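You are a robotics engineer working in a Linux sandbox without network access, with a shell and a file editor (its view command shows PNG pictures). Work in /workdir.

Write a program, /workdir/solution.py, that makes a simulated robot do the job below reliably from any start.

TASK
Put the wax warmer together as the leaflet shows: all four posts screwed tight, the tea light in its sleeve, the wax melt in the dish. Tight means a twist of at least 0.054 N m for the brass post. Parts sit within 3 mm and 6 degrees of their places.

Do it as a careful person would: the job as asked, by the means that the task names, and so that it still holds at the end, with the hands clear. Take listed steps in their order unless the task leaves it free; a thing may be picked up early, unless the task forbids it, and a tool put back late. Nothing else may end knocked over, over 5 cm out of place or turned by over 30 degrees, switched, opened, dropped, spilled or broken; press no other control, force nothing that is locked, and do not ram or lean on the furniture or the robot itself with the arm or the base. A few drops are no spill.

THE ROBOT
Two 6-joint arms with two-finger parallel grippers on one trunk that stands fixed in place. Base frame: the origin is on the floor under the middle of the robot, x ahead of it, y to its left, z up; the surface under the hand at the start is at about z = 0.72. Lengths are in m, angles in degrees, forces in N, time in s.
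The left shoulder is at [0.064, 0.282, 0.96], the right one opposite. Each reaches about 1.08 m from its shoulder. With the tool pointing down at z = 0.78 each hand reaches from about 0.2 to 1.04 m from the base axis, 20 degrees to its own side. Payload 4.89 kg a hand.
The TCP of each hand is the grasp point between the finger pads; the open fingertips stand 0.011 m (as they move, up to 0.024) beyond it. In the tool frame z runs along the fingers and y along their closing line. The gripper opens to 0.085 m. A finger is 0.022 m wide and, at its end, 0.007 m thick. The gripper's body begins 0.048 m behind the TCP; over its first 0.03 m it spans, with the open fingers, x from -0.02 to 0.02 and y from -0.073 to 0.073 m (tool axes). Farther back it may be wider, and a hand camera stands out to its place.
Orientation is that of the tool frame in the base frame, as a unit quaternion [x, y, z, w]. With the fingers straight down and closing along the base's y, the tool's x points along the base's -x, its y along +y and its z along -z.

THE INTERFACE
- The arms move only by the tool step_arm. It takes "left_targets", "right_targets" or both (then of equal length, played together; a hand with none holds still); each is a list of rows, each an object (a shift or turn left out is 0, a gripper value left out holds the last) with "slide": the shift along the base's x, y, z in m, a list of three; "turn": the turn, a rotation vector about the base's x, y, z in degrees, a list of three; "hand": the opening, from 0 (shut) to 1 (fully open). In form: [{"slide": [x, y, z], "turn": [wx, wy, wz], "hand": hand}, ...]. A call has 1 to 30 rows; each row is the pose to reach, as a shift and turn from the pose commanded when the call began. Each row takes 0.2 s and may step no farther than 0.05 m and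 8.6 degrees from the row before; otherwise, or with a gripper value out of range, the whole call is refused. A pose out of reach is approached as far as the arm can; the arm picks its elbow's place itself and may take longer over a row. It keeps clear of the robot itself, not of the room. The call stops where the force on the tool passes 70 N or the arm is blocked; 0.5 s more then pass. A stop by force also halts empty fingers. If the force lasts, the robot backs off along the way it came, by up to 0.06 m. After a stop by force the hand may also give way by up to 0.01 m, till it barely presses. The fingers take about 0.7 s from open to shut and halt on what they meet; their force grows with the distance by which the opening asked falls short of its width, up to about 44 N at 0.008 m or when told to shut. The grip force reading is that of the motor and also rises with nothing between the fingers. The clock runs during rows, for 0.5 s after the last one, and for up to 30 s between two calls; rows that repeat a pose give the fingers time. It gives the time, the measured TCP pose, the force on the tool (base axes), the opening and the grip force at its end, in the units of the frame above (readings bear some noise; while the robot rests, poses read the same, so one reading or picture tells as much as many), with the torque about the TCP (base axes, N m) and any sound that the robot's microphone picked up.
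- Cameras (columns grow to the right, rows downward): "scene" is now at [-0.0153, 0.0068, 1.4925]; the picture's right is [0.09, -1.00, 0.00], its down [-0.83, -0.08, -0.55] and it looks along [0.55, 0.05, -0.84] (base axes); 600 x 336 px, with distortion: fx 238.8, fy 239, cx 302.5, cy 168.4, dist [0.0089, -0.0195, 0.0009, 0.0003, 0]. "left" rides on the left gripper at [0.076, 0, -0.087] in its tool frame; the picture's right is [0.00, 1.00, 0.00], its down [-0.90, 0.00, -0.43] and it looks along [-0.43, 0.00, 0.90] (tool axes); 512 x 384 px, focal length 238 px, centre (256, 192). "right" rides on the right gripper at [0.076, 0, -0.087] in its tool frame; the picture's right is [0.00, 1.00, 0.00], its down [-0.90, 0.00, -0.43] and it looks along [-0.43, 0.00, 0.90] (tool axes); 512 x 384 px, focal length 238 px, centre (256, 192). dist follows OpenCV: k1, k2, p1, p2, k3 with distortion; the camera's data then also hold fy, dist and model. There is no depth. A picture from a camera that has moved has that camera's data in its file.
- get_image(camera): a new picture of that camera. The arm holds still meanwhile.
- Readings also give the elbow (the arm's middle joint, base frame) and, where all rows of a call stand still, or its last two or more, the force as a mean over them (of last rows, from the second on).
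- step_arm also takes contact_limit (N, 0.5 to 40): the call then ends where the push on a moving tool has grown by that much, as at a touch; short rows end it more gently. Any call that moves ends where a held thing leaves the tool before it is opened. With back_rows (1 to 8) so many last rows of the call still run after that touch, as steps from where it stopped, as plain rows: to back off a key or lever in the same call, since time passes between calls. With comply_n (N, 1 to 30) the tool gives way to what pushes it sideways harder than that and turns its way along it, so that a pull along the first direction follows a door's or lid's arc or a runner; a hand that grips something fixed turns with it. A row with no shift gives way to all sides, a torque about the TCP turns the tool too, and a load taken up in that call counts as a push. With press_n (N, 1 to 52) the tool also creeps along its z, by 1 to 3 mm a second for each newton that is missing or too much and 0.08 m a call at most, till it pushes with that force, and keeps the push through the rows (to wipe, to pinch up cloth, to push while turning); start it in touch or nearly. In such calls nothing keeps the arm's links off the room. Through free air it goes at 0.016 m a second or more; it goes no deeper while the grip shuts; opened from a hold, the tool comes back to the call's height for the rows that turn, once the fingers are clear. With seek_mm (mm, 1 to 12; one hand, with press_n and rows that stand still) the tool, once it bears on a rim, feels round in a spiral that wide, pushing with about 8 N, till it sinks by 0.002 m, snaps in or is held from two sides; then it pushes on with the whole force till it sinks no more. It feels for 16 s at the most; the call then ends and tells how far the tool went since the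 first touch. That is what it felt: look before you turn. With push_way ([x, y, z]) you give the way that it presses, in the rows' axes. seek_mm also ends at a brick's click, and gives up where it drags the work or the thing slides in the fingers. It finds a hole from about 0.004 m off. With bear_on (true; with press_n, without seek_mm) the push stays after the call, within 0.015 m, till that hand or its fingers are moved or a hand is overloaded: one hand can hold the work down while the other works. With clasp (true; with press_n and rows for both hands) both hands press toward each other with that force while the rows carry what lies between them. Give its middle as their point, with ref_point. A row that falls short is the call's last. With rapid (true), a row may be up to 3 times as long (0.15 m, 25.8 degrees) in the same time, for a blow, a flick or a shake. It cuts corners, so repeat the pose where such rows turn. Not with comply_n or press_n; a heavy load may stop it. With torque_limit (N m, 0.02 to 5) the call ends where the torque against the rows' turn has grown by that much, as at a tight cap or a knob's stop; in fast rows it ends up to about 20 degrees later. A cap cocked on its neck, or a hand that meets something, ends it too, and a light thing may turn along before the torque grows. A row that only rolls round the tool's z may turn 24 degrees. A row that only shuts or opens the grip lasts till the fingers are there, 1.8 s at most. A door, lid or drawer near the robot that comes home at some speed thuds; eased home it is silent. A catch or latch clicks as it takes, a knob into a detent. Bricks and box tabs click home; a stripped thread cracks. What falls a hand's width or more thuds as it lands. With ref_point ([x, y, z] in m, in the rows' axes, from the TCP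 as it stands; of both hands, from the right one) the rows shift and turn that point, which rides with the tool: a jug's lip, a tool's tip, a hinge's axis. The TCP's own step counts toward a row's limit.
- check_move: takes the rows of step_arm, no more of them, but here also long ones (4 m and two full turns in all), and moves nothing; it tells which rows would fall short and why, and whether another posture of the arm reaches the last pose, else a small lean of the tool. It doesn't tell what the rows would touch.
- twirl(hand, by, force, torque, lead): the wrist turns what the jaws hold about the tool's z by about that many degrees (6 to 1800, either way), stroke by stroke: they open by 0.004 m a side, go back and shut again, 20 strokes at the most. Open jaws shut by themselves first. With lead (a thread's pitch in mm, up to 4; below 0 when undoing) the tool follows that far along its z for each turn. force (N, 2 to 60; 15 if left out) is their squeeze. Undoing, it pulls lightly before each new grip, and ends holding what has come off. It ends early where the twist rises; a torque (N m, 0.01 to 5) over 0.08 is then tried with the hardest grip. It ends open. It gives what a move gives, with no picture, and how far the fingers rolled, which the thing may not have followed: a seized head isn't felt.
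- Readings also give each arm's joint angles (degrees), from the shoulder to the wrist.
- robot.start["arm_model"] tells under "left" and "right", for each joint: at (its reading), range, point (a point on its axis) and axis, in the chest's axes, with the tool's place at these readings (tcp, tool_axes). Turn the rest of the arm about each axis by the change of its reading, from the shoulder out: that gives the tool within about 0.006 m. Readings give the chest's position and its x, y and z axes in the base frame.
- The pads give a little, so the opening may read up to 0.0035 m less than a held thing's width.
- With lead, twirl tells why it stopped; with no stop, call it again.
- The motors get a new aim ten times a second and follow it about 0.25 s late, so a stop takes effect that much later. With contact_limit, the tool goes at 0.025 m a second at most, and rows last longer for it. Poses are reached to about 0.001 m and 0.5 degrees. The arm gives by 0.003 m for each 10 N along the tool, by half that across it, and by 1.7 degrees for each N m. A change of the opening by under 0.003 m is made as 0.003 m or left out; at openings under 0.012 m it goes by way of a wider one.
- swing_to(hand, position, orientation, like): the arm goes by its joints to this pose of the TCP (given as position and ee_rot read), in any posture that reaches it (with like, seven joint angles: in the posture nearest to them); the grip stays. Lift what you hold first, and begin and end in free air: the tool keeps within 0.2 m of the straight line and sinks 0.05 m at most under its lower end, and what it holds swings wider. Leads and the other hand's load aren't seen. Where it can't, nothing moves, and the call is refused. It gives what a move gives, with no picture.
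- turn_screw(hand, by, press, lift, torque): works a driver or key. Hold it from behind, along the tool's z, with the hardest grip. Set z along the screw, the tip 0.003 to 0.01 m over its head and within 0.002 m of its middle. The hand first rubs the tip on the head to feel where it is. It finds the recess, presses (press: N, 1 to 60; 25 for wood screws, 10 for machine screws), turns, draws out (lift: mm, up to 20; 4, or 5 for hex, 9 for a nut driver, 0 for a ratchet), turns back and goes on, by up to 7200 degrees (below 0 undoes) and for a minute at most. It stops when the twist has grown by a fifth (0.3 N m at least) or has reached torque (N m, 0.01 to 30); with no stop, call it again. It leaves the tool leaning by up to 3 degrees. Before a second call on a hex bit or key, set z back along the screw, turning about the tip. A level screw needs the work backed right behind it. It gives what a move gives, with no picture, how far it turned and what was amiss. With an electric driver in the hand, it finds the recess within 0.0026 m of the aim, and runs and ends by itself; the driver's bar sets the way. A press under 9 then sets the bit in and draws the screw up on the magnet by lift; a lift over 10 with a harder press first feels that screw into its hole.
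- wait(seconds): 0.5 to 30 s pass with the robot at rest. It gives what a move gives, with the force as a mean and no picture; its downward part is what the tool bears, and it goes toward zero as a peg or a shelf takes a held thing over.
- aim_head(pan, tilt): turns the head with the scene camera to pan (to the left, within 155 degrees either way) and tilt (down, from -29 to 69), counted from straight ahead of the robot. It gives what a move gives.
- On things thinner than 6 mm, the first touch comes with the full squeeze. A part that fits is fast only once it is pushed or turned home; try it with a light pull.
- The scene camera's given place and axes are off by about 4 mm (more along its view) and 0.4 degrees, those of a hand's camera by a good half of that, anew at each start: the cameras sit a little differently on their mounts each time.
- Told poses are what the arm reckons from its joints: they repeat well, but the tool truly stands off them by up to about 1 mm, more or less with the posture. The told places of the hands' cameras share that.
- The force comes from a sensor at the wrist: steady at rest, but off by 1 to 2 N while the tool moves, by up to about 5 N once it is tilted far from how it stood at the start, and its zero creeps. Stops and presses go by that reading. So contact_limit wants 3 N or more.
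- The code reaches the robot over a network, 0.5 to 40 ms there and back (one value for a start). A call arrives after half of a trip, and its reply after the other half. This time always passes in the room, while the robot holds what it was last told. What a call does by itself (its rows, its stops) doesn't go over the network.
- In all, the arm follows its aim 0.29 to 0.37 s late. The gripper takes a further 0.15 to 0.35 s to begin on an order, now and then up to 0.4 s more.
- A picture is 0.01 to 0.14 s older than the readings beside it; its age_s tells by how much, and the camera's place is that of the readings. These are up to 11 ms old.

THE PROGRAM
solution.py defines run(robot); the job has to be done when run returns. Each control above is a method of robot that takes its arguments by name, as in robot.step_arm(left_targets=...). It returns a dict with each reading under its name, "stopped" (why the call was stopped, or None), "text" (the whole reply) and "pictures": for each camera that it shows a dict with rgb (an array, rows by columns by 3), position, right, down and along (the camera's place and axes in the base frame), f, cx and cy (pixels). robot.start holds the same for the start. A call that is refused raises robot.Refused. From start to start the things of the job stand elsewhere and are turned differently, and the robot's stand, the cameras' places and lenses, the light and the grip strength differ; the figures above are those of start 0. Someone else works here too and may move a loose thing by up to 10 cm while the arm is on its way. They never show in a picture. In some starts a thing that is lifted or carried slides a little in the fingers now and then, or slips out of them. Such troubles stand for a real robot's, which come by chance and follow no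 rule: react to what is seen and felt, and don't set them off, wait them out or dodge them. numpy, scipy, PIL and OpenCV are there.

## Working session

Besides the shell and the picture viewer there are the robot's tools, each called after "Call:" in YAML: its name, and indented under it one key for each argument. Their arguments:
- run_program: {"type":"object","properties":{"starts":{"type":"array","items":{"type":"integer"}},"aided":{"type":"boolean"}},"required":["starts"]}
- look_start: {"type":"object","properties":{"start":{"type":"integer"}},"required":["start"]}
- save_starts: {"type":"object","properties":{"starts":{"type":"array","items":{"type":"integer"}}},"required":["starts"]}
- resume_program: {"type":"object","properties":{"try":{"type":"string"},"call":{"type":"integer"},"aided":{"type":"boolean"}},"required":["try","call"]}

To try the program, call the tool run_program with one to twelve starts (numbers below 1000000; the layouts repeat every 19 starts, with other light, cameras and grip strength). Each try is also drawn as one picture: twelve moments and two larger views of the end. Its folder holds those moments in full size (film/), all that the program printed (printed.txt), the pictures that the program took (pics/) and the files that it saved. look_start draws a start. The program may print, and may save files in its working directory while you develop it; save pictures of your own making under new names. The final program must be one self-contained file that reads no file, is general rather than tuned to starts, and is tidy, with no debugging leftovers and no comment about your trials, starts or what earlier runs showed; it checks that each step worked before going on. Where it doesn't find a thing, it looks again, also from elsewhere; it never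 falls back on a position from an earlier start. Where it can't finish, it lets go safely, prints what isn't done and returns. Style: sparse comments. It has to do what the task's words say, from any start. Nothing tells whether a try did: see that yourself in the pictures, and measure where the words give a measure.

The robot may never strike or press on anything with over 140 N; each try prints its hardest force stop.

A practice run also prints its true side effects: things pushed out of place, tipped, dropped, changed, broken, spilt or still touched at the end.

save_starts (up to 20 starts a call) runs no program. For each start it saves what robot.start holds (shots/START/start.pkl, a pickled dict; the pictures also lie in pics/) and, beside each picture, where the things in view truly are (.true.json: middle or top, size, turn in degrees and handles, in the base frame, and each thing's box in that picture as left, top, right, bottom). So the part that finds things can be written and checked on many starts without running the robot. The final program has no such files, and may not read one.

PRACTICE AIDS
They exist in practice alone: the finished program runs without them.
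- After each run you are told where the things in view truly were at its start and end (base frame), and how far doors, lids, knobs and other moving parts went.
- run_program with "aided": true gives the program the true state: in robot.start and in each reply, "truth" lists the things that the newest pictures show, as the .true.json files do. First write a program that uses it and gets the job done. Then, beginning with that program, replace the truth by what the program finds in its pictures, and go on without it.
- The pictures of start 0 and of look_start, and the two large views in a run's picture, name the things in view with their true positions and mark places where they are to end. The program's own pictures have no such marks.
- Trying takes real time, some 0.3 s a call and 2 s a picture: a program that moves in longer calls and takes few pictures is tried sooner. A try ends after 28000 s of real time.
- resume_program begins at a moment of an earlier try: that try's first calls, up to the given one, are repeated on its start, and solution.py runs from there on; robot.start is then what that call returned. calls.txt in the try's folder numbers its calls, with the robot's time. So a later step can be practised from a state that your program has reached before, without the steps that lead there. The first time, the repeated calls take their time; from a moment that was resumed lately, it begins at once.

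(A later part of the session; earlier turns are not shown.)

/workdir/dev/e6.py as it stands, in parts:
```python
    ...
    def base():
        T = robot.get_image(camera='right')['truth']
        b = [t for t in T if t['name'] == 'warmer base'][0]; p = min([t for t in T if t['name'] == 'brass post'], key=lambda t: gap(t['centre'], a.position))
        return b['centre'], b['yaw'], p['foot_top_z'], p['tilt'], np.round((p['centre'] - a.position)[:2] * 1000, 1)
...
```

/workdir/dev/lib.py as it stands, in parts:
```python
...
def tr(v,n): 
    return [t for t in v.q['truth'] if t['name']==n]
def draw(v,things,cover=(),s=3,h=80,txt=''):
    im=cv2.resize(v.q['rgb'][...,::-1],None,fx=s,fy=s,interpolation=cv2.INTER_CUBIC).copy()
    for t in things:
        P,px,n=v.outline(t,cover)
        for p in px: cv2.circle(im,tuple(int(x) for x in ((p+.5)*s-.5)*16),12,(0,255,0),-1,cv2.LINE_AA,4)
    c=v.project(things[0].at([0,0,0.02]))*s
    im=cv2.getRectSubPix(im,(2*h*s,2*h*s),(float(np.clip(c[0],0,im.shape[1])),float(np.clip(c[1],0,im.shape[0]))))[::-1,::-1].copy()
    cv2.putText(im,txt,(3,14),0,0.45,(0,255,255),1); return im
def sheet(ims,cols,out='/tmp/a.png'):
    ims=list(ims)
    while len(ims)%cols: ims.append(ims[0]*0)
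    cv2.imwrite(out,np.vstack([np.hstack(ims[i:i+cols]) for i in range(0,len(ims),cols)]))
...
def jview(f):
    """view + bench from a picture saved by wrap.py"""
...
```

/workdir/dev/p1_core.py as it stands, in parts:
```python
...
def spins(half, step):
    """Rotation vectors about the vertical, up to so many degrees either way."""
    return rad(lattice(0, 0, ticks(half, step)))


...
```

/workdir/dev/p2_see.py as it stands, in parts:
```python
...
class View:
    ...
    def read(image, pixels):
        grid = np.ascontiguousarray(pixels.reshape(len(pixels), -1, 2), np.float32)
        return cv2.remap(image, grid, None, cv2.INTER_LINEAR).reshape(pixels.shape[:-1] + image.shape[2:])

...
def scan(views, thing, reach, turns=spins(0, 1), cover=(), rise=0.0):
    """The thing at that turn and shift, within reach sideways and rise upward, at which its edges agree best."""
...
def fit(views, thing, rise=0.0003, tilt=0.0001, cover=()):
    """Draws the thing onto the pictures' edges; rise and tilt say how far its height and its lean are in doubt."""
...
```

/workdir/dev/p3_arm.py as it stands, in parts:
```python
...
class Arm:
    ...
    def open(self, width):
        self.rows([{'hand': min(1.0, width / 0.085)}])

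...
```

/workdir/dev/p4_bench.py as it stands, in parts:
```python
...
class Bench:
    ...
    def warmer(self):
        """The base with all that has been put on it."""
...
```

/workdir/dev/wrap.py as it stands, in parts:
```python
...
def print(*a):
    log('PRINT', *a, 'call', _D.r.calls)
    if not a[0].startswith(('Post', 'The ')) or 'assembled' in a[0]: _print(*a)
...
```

```bash
cd /workdir; cat dev/p3_arm.py dev/p4_bench.py
```

```text
# ---------------------------------------------------------------- moving

class Obstacles:
    """Boxes (middle, axes, half sizes) and upright cylinders (x, y, radius, top) over the bench."""

    def __init__(self, floor, boxes=(), cylinders=()):
        self.floor, self.boxes, self.cylinders = floor, list(boxes), list(cylinders)

    def distance(self, points):
        nearest = np.ones(points.shape[:-1])
        for middle, axes, half in self.boxes:
            out = np.abs((points - middle) @ axes) - half
            nearest = np.minimum(nearest, np.linalg.norm(np.maximum(out, 0), axis=-1) + np.minimum(out.max(-1), 0))
        for x, y, radius, top in self.cylinders:
            side, over = np.hypot(points[..., 0] - x, points[..., 1] - y) - radius, points[..., 2] - top
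            outside = np.hypot(np.maximum(side, 0), np.maximum(over, 0))
            nearest = np.minimum(nearest, outside + np.minimum(np.maximum(side, over), 0))
        return nearest


def tip_reach(width):
    """How far the fingertips stand beyond the TCP at this opening."""
    return np.sqrt(0.057 ** 2 - (width / 2 - 0.005) ** 2) - 0.033


def hand_spheres(width):
    """Spheres (x, y, z, radius) in the tool frame; the first twelve are the fingers."""
    tip, half = tip_reach(width), width / 2
    pairs = [(x, s) for x in (-1, 1) for s in (-1, 1)]
    spheres = [(0.007 * x, s * (half + 0.004), tip - 0.004, 0.0045) for x, s in pairs]
    spheres += [(0.005 * x, s * (half + 0.007), tip - back, 0.008) for x, s in pairs for back in (0.015, 0.029)]
    knee, hip = np.array([half + 0.024, tip - 0.049]), np.array([0.053 + 0.1 * width, -0.064 - 0.25 * width])
    for y, z in (knee, (knee + hip) / 2, hip, (half + 0.004, tip - 0.048)):
        spheres += [(0.009 * x, s * y, z, 0.012) for x, s in pairs]
    spheres += [(0, y, -0.073, 0.025) for y in (-0.02, 0.02)]
    spheres += [(0, 0, z, 0.041) for z in (-0.118, -0.15, -0.18, -0.21)] + [(0, 0, -0.255, 0.052)]
    spheres += [(x, y, -0.098, 0.018) for x in (0.087, -0.042) for y in (-0.012, 0.012)] + [(0.056, 0, -0.113, 0.012)]
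    return np.array(spheres)


class Arm:
    UPPER, FORE, ASIDE, WRIST, TOOL = 0.425, 0.392, 0.134, 0.1, 0.242
    LINK_RADII = np.repeat([0.067, 0.052], [15, 4])

    def __init__(self, robot, name):
        self.robot, self.name, self.state = robot, name, robot.start
        self.side = 1 if name == 'right' else -1
        self.root = np.array([0.06, -0.42 * self.side, 0.96])
        self.load = np.zeros((0, 4))

    def call(self, control, **arguments):
        self.state = getattr(self.robot, control)(**arguments)
        return self.state

    def rows(self, rows, **options):
        return self.call('step_arm', **{self.name + '_targets': rows}, **options)

    def reading(self, name):
        return self.state[f'{self.name}_{name}']

    @property
    def position(self):
        return np.array(self.reading('position'), float)

    @property
    def axes(self):
        return Rotation.from_quat(self.reading('ee_rot')).as_matrix()

    @property
    def width(self):
        return self.reading('gripper_width')

    def posture(self, positions, axes):
        """For each pose: reach to spare, swing and roll angles, and points along the arm."""
        tool = axes[:, :, 2]
        wrist = positions - self.TOOL * tool
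        out = wrist - self.root
        span = np.maximum(np.hypot(out[:, 0], out[:, 1]), self.ASIDE + 1e-6)
        swing = bearing(out) - self.side * np.arcsin(self.ASIDE / span)
        ahead, left = way(swing), way(swing + np.pi / 2)
        link = unit(np.cross(tool, left))
        bend = wrist - self.WRIST * link
        far, high = ((bend - self.root) * ahead).sum(1), bend[:, 2] - self.root[2]
        stretch = np.hypot(far, high)
        lift = np.arctan2(high, far) + np.arccos(
            np.clip((self.UPPER ** 2 + stretch ** 2 - self.FORE ** 2) / (2 * self.UPPER * stretch), -1, 1))
        elbow = self.root + self.UPPER * (np.cos(lift)[:, None] * ahead + np.sin(lift)[:, None] * UP)
        roll = np.arctan2((np.cross(-axes[:, :, 0], link) * tool).sum(1), (-axes[:, :, 0] * link).sum(1))
        spare = np.minimum(self.UPPER + self.FORE - 0.004 - stretch, np.minimum(span - 0.2, stretch - 0.2))
        spare = np.minimum(spare, (rad(168) - np.abs(roll)) * 0.1)
        end = bend - self.side * self.ASIDE * left
        points = [elbow + (end - elbow) * t for t in np.linspace(0, 1, 15)]
        points += [(end + bend) / 2, bend, bend - 0.02 * link, (bend + wrist) / 2]
        return spare, swing, roll, np.stack(points, 1)

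    def clearance(self, obstacles, positions, axes, width, load=None):
        """Free space round arm, hand and load at each pose, -1 out of reach; a link's overlap counts five times."""
        positions, axes = np.reshape(positions, (-1, 3)), np.reshape(axes, (-1, 3, 3))
        spare, _, _, links = self.posture(positions, axes)
        hand = hand_spheres(width)
        spheres = np.vstack([hand, self.load if load is None else load])
        points = np.concatenate([positions[:, None] + np.einsum('nij,mj->nmi', axes, spheres[:, :3]), links], 1)
        radii = np.concatenate([spheres[:, 3], self.LINK_RADII])
        may_go_low = np.zeros(len(radii))
        may_go_low[:12] = may_go_low[len(hand):len(spheres)] = 0.03
        free = np.minimum(obstacles.distance(points), points[..., 2] - obstacles.floor + may_go_low) - radii
        free[:, len(spheres):] *= np.where(free[:, len(spheres):] < 0, 5, 1)
        return np.where(spare > 0, free.min(1), -1.0)

    def unfold(self, position, axes):
        """A pose as position, lean and heading, the heading counted so that the wrist stays within its turn."""
        tool = axes[:, 2]
        lean = unit(np.cross(-UP, tool)) * np.arccos(np.clip(-tool[2], -1, 1))
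        _, swing, roll, _ = self.posture(position[None], axes[None])
        near = swing[0] + roll[0]
        return np.r_[position, lean[:2], near + wrap(bearing(-(turn(-lean) @ axes)[:, 0]) - near)]

    @staticmethod
    def between(start, end, step, angle):
        change = end - start
        swing = np.hypot(change[3], change[4]) + abs(change[5]) / (1 if np.abs(change[:5]).max() > 0.004 else 2)
        count = int(max(1, np.ceil(np.linalg.norm(change[:3]) / step), np.ceil(swing / angle)))
        path = start + change * np.linspace(0, 1, count + 1)[:, None]
        zero = np.zeros(len(path))
        return path[:, :3], turn(np.c_[path[:, 3:5], zero]) @ turn(np.c_[zero, zero, path[:, 5]]) @ DOWN

    def route(self, obstacles, position, axes, width, margin=0.015):
        """Waypoints of a free path; near its ends it may be as tight as they are."""
        start, goal = self.unfold(self.position, self.axes), self.unfold(position, axes)
        ends = self.clearance(obstacles, [self.position, position], [self.axes, axes], width)
        if ends[1] < -0.5:
            raise NoWay('a place is out of reach')

        def free(a, b):
            positions, frames = self.between(a, b, 0.012, rad(6))
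            need = margin
            for end, room in zip((start, goal), ends):
                need = np.minimum(need, room - 0.002 + 0.2 * np.linalg.norm(positions - end[:3], axis=1))
            return (self.clearance(obstacles, positions, frames, width) >= np.maximum(need, -0.5))[1:].all()

        random = np.random.default_rng(0)
        options = [[]]
        for rise in (0.02, 0.05, 0.09):
            high = max(start[2], goal[2]) + rise
            options.append([np.r_[end[:2], high, end[3:]] for end in (start, goal)])
        for spread in np.linspace(0.3, 2.0, 400):
            shares = np.sort(random.uniform(size=random.integers(1, 4)))
            jitter = spread * random.normal(size=(len(shares), 6)) * [0.06, 0.06, 0.04, 0.2, 0.2, 0.4]
            jitter[:, 2] = np.abs(jitter[:, 2])
            options.append(list(start + shares[:, None] * (goal - start) + jitter))
        for vias in options:
            stops = [start, *vias, goal]
            if all(free(a, b) for a, b in zip(stops, stops[1:])):
                return stops
        raise NoWay('there is no free path')

    def follow(self, stops, step=0.03, hand=None, **options):
        """Runs through the waypoints; gives the reason of a stop, if any."""
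        legs = [self.between(a, b, step, rad(8)) for a, b in zip(stops, stops[1:])]
        poses = [pose for positions, frames in legs for pose in zip(positions[1:], frames[1:])]
        poses += [poses[-1]] * 2
        origin, frame = legs[0][0][0], legs[0][1][0]
        while poses:
            rows = []
            while poses and len(rows) < 30:
                twist = Rotation.from_matrix(poses[0][1] @ frame.T).as_rotvec(degrees=True)
                if np.linalg.norm(twist) > 160:
                    break
                last = poses.pop(0)
                rows.append({'slide': (last[0] - origin).tolist(), 'turn': twist.tolist()})
            if hand is not None:
                rows[0]['hand'] = min(1.0, hand / 0.085)
            origin, frame = last
            if self.rows(rows, **options)['stopped']:
                return self.state['stopped']
        return None

    def line(self, position, axes=None, **options):
        axes = self.axes if axes is None else axes
        return self.follow([self.unfold(self.position, self.axes), self.unfold(position, axes)], **options)

    def travel(self, obstacles, position, axes, hand=None):
        stops = self.route(obstacles, position, axes, max(self.width, hand or 0))
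        if self.follow(stops, step=0.025 if len(self.load) else 0.04, hand=hand):
            raise Trouble(self.state['stopped'])

    def settle(self, position, axes):
        for _ in range(3):
            off = Rotation.from_matrix(axes @ self.axes.T).magnitude()
            if np.linalg.norm(position - self.position) < 0.00035 and off < rad(0.3):
                break
            self.line(position, axes, step=0.01)
        if np.linalg.norm(position - self.position) > 0.003:
            raise Trouble('the arm falls short')

    def touch(self, position, axes=None, step=0.0015, force=4):
        """Creeps toward the position; tells whether something was met."""
        return bool(self.line(position, axes, step=step, contact_limit=force)) or 'leant on' in self.state['text']

    def stir(self):
        """Bears down lightly while going round in a tiny circle, so that a part on the edge of its seat slips in."""
        path = 0.0013 * way(np.arange(14) * np.pi / 4) * np.minimum(1, np.arange(1, 15) / 4)[:, None]
        self.rows([{'slide': shift} for shift in path.tolist() + [[0, 0, 0]] * 3], press_n=3.5, push_way=[0, 0, -1])

    def open(self, width):
        self.rows([{'hand': min(1.0, width / 0.085)}])

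    def close(self):
        self.rows([{'hand': 0.0}])
        return self.width


# ---------------------------------------------------------------- the bench

# The fixed surroundings, as boxes (middle, half sizes) from the rack, which is screwed to the bench.
SURROUNDINGS = [((0.0, 0.0, 0.0), (0.016, 0.096, RACK_TOP)),
                ((0.0, 0.462, 0.28), (0.23, 0.3, 1.0)),
                ((-0.28, 0.457, -0.17), (0.06, 0.3, 0.5)),
                ((0.35, 0.0, 0.28), (0.1, 2.0, 1.0)),
                ((0.016, -0.72, 0.0), (0.06, 0.1, 0.08)),
                ((-0.17, -0.74, 0.0), (0.085, 0.1, 0.045)),
                ((-0.215, -0.6, 0.0), (0.026, 0.036, 0.033))]
SHELF_FRONT = (-0.21, 0.462, 0.28), (0.013, 0.3, 1.0)
LEAFLET = (0.014, 0.0, 0.149), (0.022, 0.21, 0.149)  # in the axes of its sheet
BENCH_TOP = (-0.315, 0.2), (-0.66, 0.13)
SCREWED_IN = BASE_TOP - STUD


class Bench:
    """What is known of the room and of the state of the work."""

    def __init__(self):
        self.floor = BENCH
        self.rack = self.leaflet = self.base = None
        self.stock = list(range(len(SLOTS)))  # the rack's slots that hold a post
        self.posts = {}  # for each filled hole, the height of the post's foot
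        self.fitted = []
        self.loose = {}
        self.astray = {}  # where each part was last that may now lie anyhow
        self.letdowns = []  # places where a part only seemed to be

    def places(self, step, inset=0.0):
        xs, ys = (np.arange(low + inset, high - inset, step) for low, high in BENCH_TOP)
        return lattice(self.rack.position[0] + xs, self.rack.position[1] + ys, self.floor)

    def filled_rack(self, *more):
        shape = [(x, y, 0.0063, RACK_TOP, RACK_TOP) for x, y, _ in SLOTS]
        for slot in (*self.stock, *more):
            shape += post_shape(*SLOTS[slot], hidden=RACK_TOP - SLOTS[slot, 2])
        return replace(self.rack, model=MODELS['rack']._replace(shape=shape))

    def warmer(self):
        """The base with all that has been put on it."""
        model = MODELS['top ring' if 'top ring' in self.fitted else 'base']
        lift = PARTS['top ring'].seat * ('top ring' in self.fitted) * UP
        shape = list(MODELS['base'].shape)
        for hole, (x, y, z) in enumerate(HOLES):
            if hole in self.posts:
                shape += post_shape(x, y, self.posts[hole])
            else:
                shape += [(x, y, radius, z + 0.0002, z + 0.0002) for radius in (0.0025, 0.005)]
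        for name in self.fitted:
            seat = PARTS[name].seat
            shape += [(x, y, radius, bottom + seat, top + seat) for x, y, radius, bottom, top in MODELS[name].shape]
        return replace(self.base, model=Model(shape, CLAY, circle(0.045, 0.018, 16) + lift, model.around[:12] + lift))

    def seat(self, name, hole=None):
        place = HOLES[hole] * [1, 1, 0] if name == 'post' else np.zeros(3)
        return Thing(MODELS[name], self.base.at(place + PARTS[name].seat * UP), self.base.axes)

    def obstacles(self, skip=None):
        boxes, cylinders = [], []
        if self.rack:
            boxes += [(self.rack.position + middle, np.eye(3), np.array(half)) for middle, half in SURROUNDINGS]
            cylinders += [(*self.rack.at(SLOTS[slot])[:2], POST_RADIUS, self.floor + SLOTS[slot, 2] + POST_LENGTH)
                          for slot in self.stock]
        if self.leaflet:
            middle, half = np.array(LEAFLET)
            boxes.append((self.leaflet.at(SHEET @ middle), self.leaflet.axes @ SHEET, half))
        for name, thing in self.loose.items():
            if name != skip:
                part = PARTS[name]
                half = np.array([part.radius, part.radius, part.height / 2])
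                if thing.upright:
                    cylinders.append((*thing.position[:2], part.radius, thing.position[2] + part.height))
                else:
                    boxes.append((thing.at(half * UP), thing.axes, half))
        if self.base:
            cylinders += [(*self.base.at(HOLES[hole])[:2], POST_RADIUS, self.floor + foot + POST_LENGTH)
                          for hole, foot in self.posts.items()]
            if skip != 'base':
                cylinders.append((*self.base.position[:2], BASE_RADIUS, self.floor + BASE_TOP))
                cylinders += [(*self.base.position[:2], PARTS[name].radius, self.floor + PARTS[name].seat + PARTS[name].height)
                              for name in self.fitted]
        return Obstacles(self.floor, boxes, cylinders)

    def mask(self, view, things):
        """The picture without the leaflet, the rack and these things, which could be taken for a loose part."""
        view = copy(view)
        view.clear = view.clear.copy()
        view.hide(self.leaflet.at(lattice(0, [-0.21, 0.21], [0.02, 0.3]) @ SHEET.T))
        view.hide(self.rack.at(lattice([-0.018, 0.018], [-0.1, 0.1], [0, RACK_TOP])))
        for thing in (self.filled_rack(), *things):
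            for x, y, radius, bottom, top in thing.model.shape:
                view.hide(thing.at(np.vstack([circle(radius + 0.002, z) for z in (bottom, top + 0.003)]) + [x, y, 0]))
        return view

    def lookalikes(self, name):
        """The known things that have nearly the colour of this part."""
        if name != 'post':
            return [thing for other, thing in self.loose.items() if other != name] + [self.warmer()] * (name in ('sleeve', 'top ring'))
        shape = [piece for hole, foot in self.posts.items() for piece in post_shape(*HOLES[hole, :2], foot)]
        posts = replace(self.base, model=MODELS['post']._replace(shape=shape))
        return [posts] + [thing for other, thing in self.loose.items() if other == 'sleeve']

    def guesses(self, name, view):
        """Where the thing may stand upright on the bench, the likeliest place first."""
        found = []
        for guess in spot([view], MODELS[name], self.places(0.004), count=3):
            thing = fit([view], scan([view], guess, 0.012, spins(45 * (name in ('base', 'top ring')), 9)))
            thing.support *= guess.support * 0.4 ** sum(gap(place, thing.position) < 0.02 for place in self.letdowns)
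            if all(other == name or gap(known.position, thing.position) > 0.025 or known.support < thing.support
                   for other, known in self.loose.items()):
                found.append(thing)
        return sorted(found, key=lambda thing: -thing.support)

    def survey(self, view):
        """Notes where the loose parts stand; gives the names of those that the picture shows."""
        view, seen = self.mask(view, [self.warmer()] if self.base else []), []
        for name in reversed(PARTS):
            if name != 'post' and name not in self.fitted and name not in self.astray:
                for guess in self.guesses(name, view)[:1]:
                    if guess.support > 0.2:
                        self.loose[name] = guess
                        seen.append(name)
        return seen

    def rests(self, name):
        """The attitudes in which the part can rest on the bench, each with the height of its middle."""
        middle = MODELS[name].face.mean(0)[2]
        headings = [] if name in ('top ring', 'dish') else rad(np.arange(0, 180 if name == 'post' else 360, 15.0))
        return [(np.eye(3), middle)] + [(tipped(heading, QUARTER), PARTS[name].radius) for heading in headings]

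    def cover(self):
        """All that stands for good and may hide a part."""
        block = [(0, y, 0.016, 0, RACK_TOP) for y in ticks(0.081, 0.016)]
        return [self.warmer(), self.filled_rack(), replace(self.rack, model=MODELS['rack']._replace(shape=block))]

    def in_seat(self, name, views):
        """The part as the pictures show it in its seat; None if they do not bear that out."""
        seat, warmer = self.seat(name), self.warmer()
        thing = fit(views, scan(views, seat, 0.008, cover=[warmer]), 0.002, 0.05, [warmer])
        return thing if thing.support > SEEN and (name == 'sleeve' or shows_colour(views, thing)) else None

    def make_out(self, name, views, place):
        """The part's pose, however it lies about this place, from pictures taken all round it."""
        model, cover = MODELS[name], self.cover()
        masked = [self.mask(view, self.lookalikes(name)) for view in views]
        if name == 'post':
            guesses = carve_posts(masked, *(centre + ticks(half, 0.002) for centre, half in
                                            zip((*place[:2], self.floor + 0.045), (0.12, 0.12, 0.065))))
            guesses += [Thing(model, self.rack.at(SLOTS[slot]), np.eye(3)) for slot in range(len(SLOTS))
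                        if slot not in self.stock and gap(place, self.rack.at(SLOTS[slot])) < 0.06]
        else:
            level = lattice(place[0] + ticks(0.08, 0.005), place[1] + ticks(0.08, 0.005), self.floor)
            raised = np.vstack([level + height * UP for height in np.arange(0, PARTS[name].seat + 0.02, 0.007)])
            raised = raised[self.obstacles(name).distance(raised + model.face.mean(0)) > -0.003]
            guesses = spot(masked, model, raised, count=2)
            for blot in spot(masked, model, level, self.rests(name), 1):
                rests = [Thing(model, np.r_[blot.middle[:2], self.floor + height] - axes @ model.face.mean(0), axes)
                         for axes, height in self.rests(name)]
                guesses.append(max((fit(views, scan(views, rest, 0.015, cover=cover), cover=cover) for rest in rests),
                                   key=lambda thing: thing.support))
            if gap(place, self.base.position) < 0.08:
                guesses.append(self.seat(name))
        leans = rad(lattice(ticks(2, 1), ticks(2, 1), 0)) * (4 if name == 'post' else 10)
        fits = []
        for guess in guesses:
            thing = scan(views, guess, 0.01, leans @ guess.axes.T, cover, rise=0.008)
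            if name == 'top ring':
                thing = scan(views, thing, 0.002, spins(45, 3) @ thing.axes.T, cover)
            fits.append(fit(views, thing, 0.005, 0.2, cover))
            for level in self.levelled(name, fits[-1]):
                fits.append(fit(views, scan(views, level, 0.006, spins(4, 2), cover), cover=cover))
                fits[-1].support += 0.06
        found = max((thing for thing in fits if self.may_lie(name, thing) and shows_colour(views, thing)),
                    key=lambda thing: thing.support, default=None)
        if found and name == 'post':
            found = right_way_round(views, found, cover)
        return found

    def may_lie(self, name, thing):
        """Whether the part could have come to rest like this."""
        part = PARTS[name]
        ends = thing.at([[0, 0, 0], [0, 0, part.height]])
        bottom = ends[:, 2].min() - part.radius * np.hypot(*thing.axes[:2, 2]) - self.floor
        highest = max(RACK_TOP, part.seat + part.rim) if gap(thing.middle, self.base.position) < 0.06 else RACK_TOP
        on_bench = all(low < offset < high for offset, (low, high) in zip(thing.middle - self.rack.position, BENCH_TOP))
        return on_bench and -0.01 < bottom < highest + 0.005

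    def levelled(self, name, thing):
        """The poses close to this one in which the part would rest squarely on the bench or in its seat."""
        part, along = PARTS[name], thing.axes[:, 2]
        rests = [(UP * np.sign(along[2]), height + part.height / 2) for height in (0.0, part.seat)]
        rests.append((unit(along * [1, 1, 0]), part.radius))
        for direction, height in rests:
            centre = thing.at(part.height / 2 * UP)
            if direction @ along > 0.96 and abs(centre[2] - self.floor - height) < 0.006:
                axes = turn(unit(np.cross(along, direction)) * np.arccos(min(1.0, direction @ along))) @ thing.axes
                yield Thing(thing.model, np.r_[centre[:2], self.floor + height] - part.height / 2 * direction, axes)
```

```bash
cd /workdir; cat dev/wrap.py dev/lib.py dev/build.sh dev/pk.py dev/res.py dev/drop.py; ls runs/030_start71; cat runs/030_start71/log.txt | cut -c1-220
```

```text
# ---- dev wrapper
import pickle, traceback, sys, time
_N = {'tea light': 'tea light', 'sleeve': 'amber glass sleeve', 'top ring': 'top ring', 'dish': 'melt dish', 'wax melt': 'wax melt', 'base': 'warmer base', 'post': 'brass post'}
np.set_printoptions(precision=1, suppress=True, linewidth=220)
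class _D: n = 0; truth = []; job = None; last = {}; r = None
def log(*a):
    t = _D.job.arm.state['t'] if _D.job else 0
    with open('log.txt', 'a') as f: f.write('%6.1f ' % t + ' '.join(str(x) for x in a) + '\n')
_print = print
def print(*a):
    log('PRINT', *a, 'call', _D.r.calls)
    if not a[0].startswith(('Post', 'The ')) or 'assembled' in a[0]: _print(*a)
class _R:
    def __init__(s, r): s.r = r; s.start = r.start; s.Refused = r.Refused; s.calls = 0; _D.r = s
    def __getattr__(s, k):
        def f(**a):
            r = getattr(s.r, k)(**a); s.calls += 1
            for l in r.get('text', '').split('\n'):
                if 'sound' in l or 'heard' in l or 'microphone' in l or 'leant' in l or 'rubbed' in l: log('SOUND', l)
                elif ':' not in l and 'pics' not in l and l[:25] not in _D.last: _D.last[l[:25]] = 1; log('TEXT', l)
            if k == 'get_image':
                cam = a['camera']; q = dict(r['pictures'][cam]); q['truth'] = _D.truth = r.get('truth', []); j = _D.job
                q['state'] = {x: v for x, v in j.arm.state.items() if x not in ('pictures', 'arm_model', 'truth')}
                q['rgb'] = cv2.imencode('.png', q['rgb'])[1]; q['lens'] = j.lens; q['job'] = _dump(j)
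                tag = '_'.join([fr.name for fr in traceback.extract_stack() if fr.name in vars(Job) and fr.name not in ('look', 'persist', 'tour', 'assemble')][-2:])
                pickle.dump(q, open('%03d_%s.pkl' % (_D.n, tag), 'wb')); log('pic', _D.n, tag, 'call', s.calls); _D.n += 1
                for t in _D.truth:
                    if t['name'] in _N.values() and t['name'] != 'brass post' or 'leaflet' in t['name']:
                        o = _D.last.get(t['name'])
                        if o and gap(o['centre'], t['centre']) > 0.006: log('   truth moved', t['name'], o['centre'], t['centre'], o.get('yaw'), t.get('yaw'), 'tilt', t.get('tilt'))
                        _D.last[t['name']] = t
            elif r.get('stopped') and ('contact_limit' not in a and 'torque_limit' not in a or 'left the tool' in r['stopped']): log('STOP', r['stopped'], 'call', s.calls)
            return r
        return f
def _dump(j):
    T = lambda t: t and (t.position, t.axes, t.support)
    b = j.bench
    return dict(floor=b.floor, rack=T(b.rack), leaflet=T(b.leaflet), base=T(b.base), stock=list(b.stock), posts=dict(b.posts), loose={k: T(v) for k, v in b.loose.items()}, fitted=list(b.fitted), held=T(j.held), holding=j.holding, astray=dict(b.astray), load=j.arm.load)
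def _err(t, name=None):
    if not isinstance(t, Thing): return t
    name = name or next((k for k, m in MODELS.items() if m.shape is t.model.shape), 'base' if t.model.colour is CLAY else 'rack')
    c = [x for x in _D.truth if x['name'] == _N.get(name)]
    s = '%s s%.2f %s tilt %.1f' % (name, t.support, np.round(t.position * 1000, 1), np.degrees(np.arccos(min(1, t.axes[2, 2]))))
    if c:
        m = t.at([0, 0, PARTS[name].height / 2 if name in PARTS else 0.013])
        x = min(c, key=lambda x: gap(x['centre'], m))
        s += ' err %s true tilt %s' % ((m - x['centre']) * 1000, x.get('tilt', 0))
        if name in ('base', 'top ring'): s += ' yaw %.0f' % np.degrees(wrap(t.yaw - rad(x['yaw'] + 45), QUARTER))
    return s
def _trace(cls, name, after):
    f = getattr(cls, name); static = isinstance(vars(cls)[name], staticmethod)
    def w(*a, **k):
        t0 = time.process_time(); r = f(*a, **k); dt = time.process_time() - t0
        log(name, after(a[0], a[1:], r), 'cpu %.0f' % dt if dt > 5 else ''); return r
    setattr(cls, name, staticmethod(w) if static else w)
_trace(Job, 'find_rack', lambda s, a, r: (s.bench.rack.position * 1000, round(s.bench.rack.support, 2), s.bench.leaflet.position * 1000, round(np.degrees(s.bench.leaflet.yaw)), round(s.bench.leaflet.support, 2)))
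_trace(Job, 'calibrate', lambda s, a, r: ((s.lens[0] - [0.076, 0, -0.087]) * 1000, round(s.bench.floor, 4)))
_trace(Bench, 'survey', lambda s, a, r: '; '.join(k + ' %.2f' % v.support + _err(v).partition('err')[2].partition('true')[0] for k, v in s.loose.items()))
_trace(Bench, 'make_out', lambda s, a, r: '%d views %s' % (len(a[1]), _err(r)))
_trace(Bench, 'in_seat', lambda s, a, r: _err(r))
_trace(Job, 'sight', lambda s, a, r: _err(r)); _trace(Job, 'sight_again', lambda s, a, r: _err(r))
_trace(Job, 'best', lambda s, a, r: 'room %.3f tool %s heading %.0f' % (r[1], np.round(np.array(a[2][r[0]])[:, 2] * 10), np.degrees(bearing(-np.array(a[2][r[0]])[:, 0]))))
_trace(Job, 'plan_grasp', lambda s, a, r: '%s at %s pitch %.0f w %.3f room %.3f' % (a[0], r.position * 1000, np.degrees(np.arctan2(r.axes[:, 2] @ way(np.array(QUARTER / 2)), -r.axes[2, 2])), r.width, r.room))
_trace(Arm, 'touch', lambda s, a, r: (r, (s.position - a[0]) * 1000, s.reading('ft_force'), s.width))
_trace(Arm, 'close', lambda s, a, r: (r, s.reading('finger_force')))
_trace(Job, 'pick', lambda s, a, r: a[0]); _trace(Job, 'place', lambda s, a, r: r); _trace(Job, 'set_down', lambda s, a, r: a); _trace(Job, 'make_room', lambda s, a, r: r)
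_stir = Arm.stir
def _stir2(s):
    p = s.position; _stir(s); log('stir', (s.position - p) * 1000, s.reading('ft_force'))
Arm.stir = _stir2
_rows = Arm.rows
def _rows2(s, rows, **k):
    r = _rows(s, rows, **k)
    if 'press_n' in k and 'turn' in rows[-1]: log('   turn', len(rows), rows[-1]['turn'][2], bool(r['stopped']), 'h %.0f' % np.degrees(s.unfold(s.position, s.axes)[5]), 'M', s.reading('moment')[2], 'z %.4f' % s.position[2], s.reading('ft_force'))
    return r
Arm.rows = _rows2
_init = Job.__init__
def _init2(s, robot): _init(s, robot); _D.job = s
Job.__init__ = _init2
_run = run
def run(robot):
    try: _run(_R(robot))
    except Exception: log(traceback.format_exc()); _print(traceback.format_exc()[-200:])
import sys,glob,os,pickle
D='/workdir/dev/'
for f in ('p1_core.py','p2_see.py','p3_arm.py'): exec(compile(open(D+f).read(),f,'exec'))
np.set_printoptions(precision=2,suppress=True,linewidth=200)
def load(f):
    q=pickle.load(open(f,'rb')); q['rgb']=cv2.imdecode(q['rgb'],1); return q
def blockers(q):
    st=q['state']; A=Rotation.from_quat(st['right_ee_rot']).as_matrix(); S=hand_spheres(st['right_gripper_width'])
    S=S[S[:,2]>-0.09]
    return np.c_[st['right_position']+S[:,:3]@A.T,S[:,3]*1.3]
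def view(f,mount=np.zeros(6)):
    q=load(f)
    if 'scene' in f: v=View(q)
    else:
        st=q['state']; A=Rotation.from_quat(st['right_ee_rot']).as_matrix(); C=A@M0
        v=View(q,(st['right_position']+A@[0.076,0,-0.087]+C@mount[:3],C@turn(mount[3:])),blockers(q))
    v.q=q; v.f=f; return v
M0=Rotation.from_matrix([[0,-0.9023,-0.4312],[1,0,0],[0,-0.4312,0.9023]]).as_matrix()
def tr(v,n): 
    return [t for t in v.q['truth'] if t['name']==n]
def draw(v,things,cover=(),s=3,h=80,txt=''):
    im=cv2.resize(v.q['rgb'][...,::-1],None,fx=s,fy=s,interpolation=cv2.INTER_CUBIC).copy()
    for t in things:
        P,px,n=v.outline(t,cover)
        for p in px: cv2.circle(im,tuple(int(x) for x in ((p+.5)*s-.5)*16),12,(0,255,0),-1,cv2.LINE_AA,4)
    c=v.project(things[0].at([0,0,0.02]))*s
    im=cv2.getRectSubPix(im,(2*h*s,2*h*s),(float(np.clip(c[0],0,im.shape[1])),float(np.clip(c[1],0,im.shape[0]))))[::-1,::-1].copy()
    cv2.putText(im,txt,(3,14),0,0.45,(0,255,255),1); return im
def sheet(ims,cols,out='/tmp/a.png'):
    ims=list(ims)
    while len(ims)%cols: ims.append(ims[0]*0)
    cv2.imwrite(out,np.vstack([np.hstack(ims[i:i+cols]) for i in range(0,len(ims),cols)]))
Hs=HOLES
def base_shape(): return MODELS['base']._replace(shape=MODELS['base'].shape+[(*h[:2],r,0.0202,0.0202) for h in Hs for r in (0.0025,0.005)])
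def mount_of(R,show=False):
    vs=[view(f) for f in sorted(glob.glob(f'runs/{R}/*cal.pkl'))]
    b=tr(vs[0],'warmer base')[0]
    T=Thing(base_shape(),np.r_[b['centre'][:2],0.72],spin(rad(b['yaw']+45)))
    S=[(v,fit([v],v.scan(T,0.01,rad([-2,0,2])),0.005)) for v in vs]
    m,B,e=calibrate(S)
    if show:
        print(R,m[:3]*1000,np.degrees(m[3:]),(B.position-T.position)*1000,e)
        for v in vs:
            v=view(v.f,m); t=fit([v],B,0.005); print('    ',(t.position-B.position)*1000)
    return m
RUNS=('010_start0','012_start3','012_start11','012_start16')
RK={'010_start0':(0.59,0.337),'012_start3':(0.64,0.287),'012_start11':(0.64,0.387),'012_start16':(0.69,0.287)}
ZB={'010_start0':-1.07,'012_start3':-.76,'012_start11':-.59,'012_start16':-.97}
def post(x,y,z,lo=0): return [(x,y,0.006,z+max(lo,0.008),z+0.081),(x,y,0.003,z+0.081,z+0.087)]
import json
def shot(s,cam):
    d=pickle.load(open(f'/workdir/shots/{s}/start.pkl','rb')); q=dict(d['pictures'][cam]); q['truth']=json.load(open(f'/workdir/shots/{s}/pics/000_{cam}.true.json'))['things']
    B=np.zeros((0,4))
    if cam!='scene':
        A=Rotation.from_quat(d[cam+'_ee_rot']).as_matrix(); S=hand_spheres(0.085); S=S[S[:,2]>-0.09]; B=np.c_[d[cam+'_position']+S[:,:3]@A.T,S[:,3]*1.3]
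    v=View(q,None,B); v.q=q; v.f=f'{s}{cam}'; return v
def truths(s):
    T={}
    for c in ('scene','left','right'):
        for x in json.load(open(f'/workdir/shots/{s}/pics/000_{c}.true.json'))['things']:
            if x['name']=='brass post': T.setdefault('posts',set()).add(tuple(x['centre']))
            else: T.setdefault(x['name'],x)
    T['posts']=sorted(T['posts'],key=lambda p:p[1]); return T
for f in ('p4_bench.py','p5_job.py'): exec(compile(open(D+f).read(),f,'exec'))
TN={'tea light':'tea light','sleeve':'amber glass sleeve','top ring':'top ring','dish':'melt dish','wax melt':'wax melt','base':'warmer base','post':'brass post'}
def jview(f):
    """view + bench from a picture saved by wrap.py"""
    q=load(f); st=q['state']
    if 'scene' in f: v=View(q)
    else:
        A=Rotation.from_quat(st['right_ee_rot']).as_matrix(); v=View(q,(st['right_position']+A@q['lens'][0],A@q['lens'][1]),blockers(q))
    v.q=q; v.f=f; j=q['job']; b=Bench(); T=lambda n,t: t and Thing(MODELS[n],*t)
    b.floor=j['floor']; b.rack=T('rack',j['rack']); b.leaflet=T('leaflet',j['leaflet']); b.base=T('base',j['base']); b.stock=j['stock']; b.posts=j['posts']; b.fitted=j['fitted']
    b.loose={k:T(k,t) for k,t in j['loose'].items()}; b.astray=j.get('astray',{})
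    return v,b
def true_bench(s):
    T=truths(s); b=Bench(); rk=np.r_[(np.array(T['posts'][-1])-[0,0.072,0])[:2],0.72]; b.rack=Thing(MODELS['rack'],rk,np.eye(3))
    L=T.get('wax warmer leaflet') or {7:dict(centre=[0.936,-0.066],yaw=-93),8:dict(centre=[0.84,0.05],yaw=-90)}[s]
    b.leaflet=Thing(MODELS['leaflet'],np.r_[L['centre'][:2],0.72]-0.094*way(rad(L['yaw']+90)),spin(rad(L['yaw']+90)))
    th=lambda n: Thing(MODELS[n],np.r_[T[TN[n]]['centre'][:2],0.72],spin(rad(T[TN[n]]['yaw']+45)))
    b.base=th('base'); b.loose={n:th(n) for n in list(PARTS)[1:]}
    return b
#!/bin/bash
cd /workdir; cat dev/p1_core.py dev/p2_see.py dev/p3_arm.py dev/p4_bench.py dev/p5_job.py > solution.py
for f in "$@"; do cat $f >> solution.py; done
python3 -m py_compile solution.py && wc -l solution.py
import sys,pickle,cv2,numpy as np
def load(f):
    q=pickle.load(open(f,'rb')); q['rgb']=cv2.imdecode(q['rgb'],1); return q
if __name__=='__main__':
    out,cols,sc=sys.argv[1],int(sys.argv[2]),float(sys.argv[3]); ims=[]
    for f in sys.argv[4:]:
        im=load(f)['rgb'][::-1,::-1,::-1].copy(); im=cv2.resize(im,None,fx=sc,fy=sc,interpolation=cv2.INTER_CUBIC)
        cv2.putText(im,f.split('/')[-1][:-4],(5,18),0,0.55,(0,255,255),1); ims.append(im)
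    while len(ims)%cols: ims.append(ims[0]*0)
    cv2.imwrite(out,np.vstack([np.hstack(ims[i:i+cols]) for i in range(0,len(ims),cols)]))
# usage: res.py pkl [last-part]  -> writes /tmp/resume.py that continues the job from that picture's state
import sys,pickle,base64
q=pickle.load(open(sys.argv[1],'rb')); last=sys.argv[2] if len(sys.argv)>2 else 'wax melt'
blob=base64.b64encode(pickle.dumps((q['job'],q['lens']))).decode()
open('/tmp/resume.py','w').write('''
import base64
def _asm(s):
    j, s.lens = pickle.loads(base64.b64decode(%r)); b = s.bench; T = lambda n, t: t and Thing(MODELS[n], *t)
    b.floor = j['floor']; b.rack = T('rack', j['rack']); b.leaflet = T('leaflet', j['leaflet']); b.base = T('base', j['base'])
    b.stock, b.posts, b.fitted, b.astray = j['stock'], j['posts'], j['fitted'], j['astray']
    b.loose = {k: T(k, t) for k, t in j['loose'].items()}
    for _ in range(4 - list(b.posts.values()).count(SCREWED_IN)): s.persist(s.mount_post)
    for name in list(PARTS)[1:list(PARTS).index(%r) + 1]:
        if name not in b.fitted: s.persist(s.fit_part, name)
Job.assemble = _asm
'''%(blob,last))

# ---- dev: forced drops
_DROP = {'post': 0.3, 'tea light': 0.7, 'sleeve': 0.7, 'top ring': 0.7, 'dish': 0.7, 'wax melt': 0.7}; _LAST = 0
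_place = Job.place
def _place2(s, *a):
    arm, bench, name = s.arm, s.bench, s.holding
    key = (name, len(bench.posts))
    if not hasattr(s, 'dropped'): s.dropped = set(); s.rng = np.random.default_rng(int(abs(s.lens[0][0]) * 1e7))
    if key not in s.dropped:
        s.dropped.add(key)
        if s.rng.uniform() < _DROP.get(name, 0):
            share = s.rng.uniform(0, 1) ** 1.5
            now = s.carried().position
            above = 0.04 if name == 'post' else max(0.103 - PARTS[name].seat, 0.008) + 0.025
            goal = arm.position + bench.seat(name, 0).position + above * UP - now
            try:
                stops = arm.route(bench.obstacles(), goal, arm.axes, arm.width)
                k = share * (len(stops) - 1); i = int(k)
                arm.follow(stops[:i + 1] + [stops[i] + (k - i) * (stops[i + 1] - stops[i])])
            except NoWay: share = 0
            log('FORCED DROP', name, 'share %.2f' % share, s.carried().position * 1000)
            arm.open(PARTS[name].grip + 0.01); arm.rows([{'slide': [0, 0, 0.03]}] * 3); arm.close(); s.check_hold()
    return _place(s, *a)
Job.place = _place2
_persist = Job.persist
def _persist2(s, *a):
    _persist(s, *a)
    if _LAST and len(s.bench.posts) >= _LAST: raise Trouble('dev end')
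Job.persist = _persist2
000_find_rack.pkl
001_calibrate.pkl
002_calibrate.pkl
003_calibrate.pkl
004_calibrate.pkl
005_calibrate.pkl
006_calibrate.pkl
007_calibrate.pkl
008_calibrate.pkl
009_calibrate.pkl
010_calibrate.pkl
011_calibrate.pkl
012_calibrate.pkl
013_calibrate.pkl
014_calibrate.pkl
015_calibrate.pkl
016_calibrate.pkl
017_calibrate.pkl
calls.txt
film
film.png
log.txt
pics
printed.txt
solution.py
   3.6 TEXT taken
   3.6 pic 0 find_rack call 3
   3.6 find_rack (array([589.9, 214.5, 719.9]), 0.73, array([633.4, -10.6, 719.9]), -6, 0.37) 
  14.4 pic 1 calibrate call 6
  14.4 survey wax melt 0.77 [-1.7  4.  -0. ] ; dish 0.63 [-3.   4.2 -0. ] ; top ring 0.53 [-2.1  5.5  0.4] ; sleeve 0.36 [-0.  -0.5 -0. ] ; tea light 0.56 [-3.3 -2.4 -0. ]  
  18.9 pic 2 calibrate call 8
  24.3 pic 3 calibrate call 10
  30.6 pic 4 calibrate call 12
  36.0 pic 5 calibrate call 14
  36.0 survey wax melt 0.77 [-1.7  4.  -0. ] ; dish 0.57 [-2.4  5.5 -0.1] ; top ring 0.53 [-2.1  5.5  0.4] ; sleeve 0.32 [-0.8  0.2 -0. ] ; tea light 0.52 [-4.7 -1.2 -0. ]  
  39.6 pic 6 calibrate call 16
  45.0 pic 7 calibrate call 18
  50.0 pic 8 calibrate call 20
  50.0 survey wax melt 0.77 [ 0.4  1.7 -0. ] ; dish 0.60 [-1.1  1.4 -0. ] ; top ring 0.63 [0.1 2.3 0.3] ; sleeve 0.32 [-0.8  0.2 -0. ] ; tea light 0.52 [-4.7 -1.2 -0. ]  
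  54.6 pic 9 calibrate call 22
  60.2 pic 10 calibrate call 24
  64.6 pic 11 calibrate call 26
  64.6 survey wax melt 0.80 [-2.5  2.8 -0. ] ; dish 0.54 [-3.6  3.1 -0. ] ; top ring 0.66 [-3.1  4.5  0.4] ; sleeve 0.32 [-1.2 -1.9 -0. ] ; tea light 0.52 [-4.7 -1.2 -0. ]  
  69.0 pic 12 calibrate call 28
  74.4 pic 13 calibrate call 30
  80.4 pic 14 calibrate call 32
  80.4 survey wax melt 0.80 [-2.5  2.8 -0. ] ; dish 0.57 [-2.1  1.8 -0. ] ; top ring 0.22 [-43.7 335.1   0.5] ; sleeve 0.32 [ 0.2 -1.9 -0. ] ; tea light 0.46 [-3.4 -4.4 -0. ]  
  84.0 pic 15 calibrate call 34
  89.3 pic 16 calibrate call 36
  95.4 pic 17 calibrate call 38
  95.4 PRINT Gave up (the base is not to be seen). Not done: 4 of the posts, tea light, sleeve, top ring, dish, wax melt. call 38
```

```bash
cd /workdir; python3 dev/pk.py /tmp/a.png 3 1 runs/030_start71/00[1-7]_*.pkl runs/030_start71/01[0]_*.pkl runs/030_start71/013*.pkl; cat runs/030_start71/calls.txt | head -20 | cut -c1-250
```

```text
1 1.7 s step_arm
2 3.6 s step_arm
3 3.6 s get_image
4 12.5 s step_arm
5 14.4 s step_arm
6 14.4 s get_image
7 18.9 s step_arm
8 18.9 s get_image
9 24.3 s step_arm
10 24.3 s get_image
11 30.6 s step_arm
12 30.6 s get_image
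13 36.0 s step_arm
14 36.0 s get_image
15 39.6 s step_arm
16 39.6 s get_image
17 45.0 s step_arm
18 45.0 s get_image
19 50.0 s step_arm
20 50.0 s get_image
```

View /tmp/a.png

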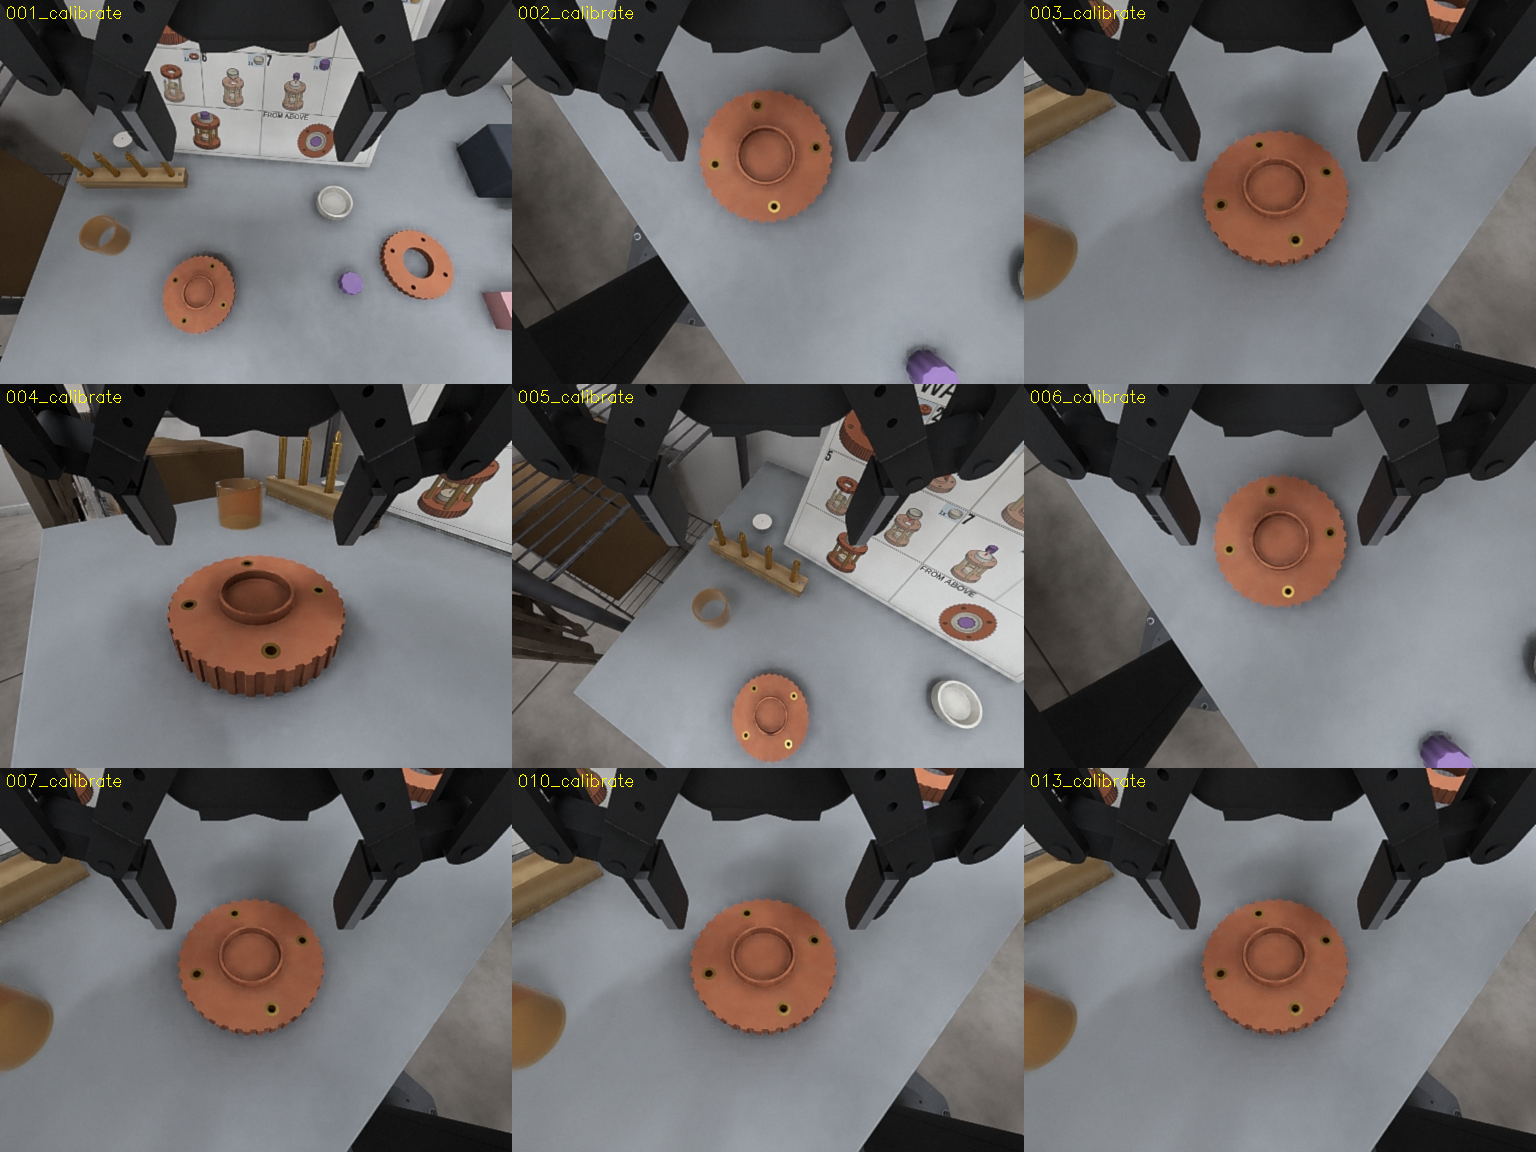

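```bash
cd /workdir; cat > /tmp/t.py <<'E'
exec(open('dev/lib.py').read())
ims=[]
for n in (2,3,4,6,7,9,10):
    f=glob.glob('runs/030_start71/%03d_*.pkl'%n)[0]
    v,b=jview(f)
    t=tr(v,'warmer base')[0]
    s=scan([v],b.warmer(),0.015,spins(45,3))
    fo=fit([v],s,rise=0.005)
    print(n,b.base.position*1000,np.degrees(b.base.yaw),'scan',s.position*1000,np.degrees(s.yaw),'fit',fo.position*1000,np.degrees(fo.yaw),fo.support,t['centre'],t['yaw'])
    ims.append(draw(v,[fo],s=2,h=100,txt='%d %.2f'%(n,fo.support)))
sheet(ims,4)
E
python3 /tmp/t.py
```

```text
2 [398.77  76.9  719.93] -44.96761326624414 scan [395.69  74.85 719.93] -23.967613266244147 fit [396.42  75.68 714.33] -24.785862921810395 0.7328362324159092 [0.398, 0.077, 0.733] -70.0
3 [396.42  75.68 720.  ] -24.785862921810395 scan [397.35  80.31 720.  ] -24.785862921810395 fit [398.49  78.65 714.77] -24.64297146438335 0.5170585594197591 [0.398, 0.077, 0.733] -70.0
4 [398.49  78.65 720.  ] -24.64297146438335 scan [395.29  73.85 720.  ] -24.64297146438335 fit [395.95  74.59 718.76] -25.068365568828085 0.27596500159584914 [0.398, 0.077, 0.733] -70.0
6 [398.96  78.19 719.95] 6.502752498371445 scan [395.88  75.1  719.95] -23.49724750162855 fit [396.29  75.78 714.25] -24.747284433978017 0.7260183602530313 [0.398, 0.077, 0.733] -70.0
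7 [396.29  75.78 720.  ] -24.747284433978017 scan [396.29  80.41 720.  ] -24.747284433978017 fit [397.57  79.68 716.4 ] -24.42199469712878 0.3606176114418683 [0.398, 0.077, 0.733] -70.0
9 [398.82  74.89 719.99] -17.99441138011181 scan [395.74  74.89 719.99] -23.994411380111814 fit [396.05  75.75 714.69] -24.61878425488492 0.7421119619107007 [0.398, 0.077, 0.733] -70.0
10 [396.05  75.75 720.  ] -24.61878425488492 scan [396.98  80.37 720.  ] -24.61878425488492 fit [398.11  79.42 716.15] -24.673848338165595 0.3863985573016515 [0.398, 0.077, 0.733] -70.0
```

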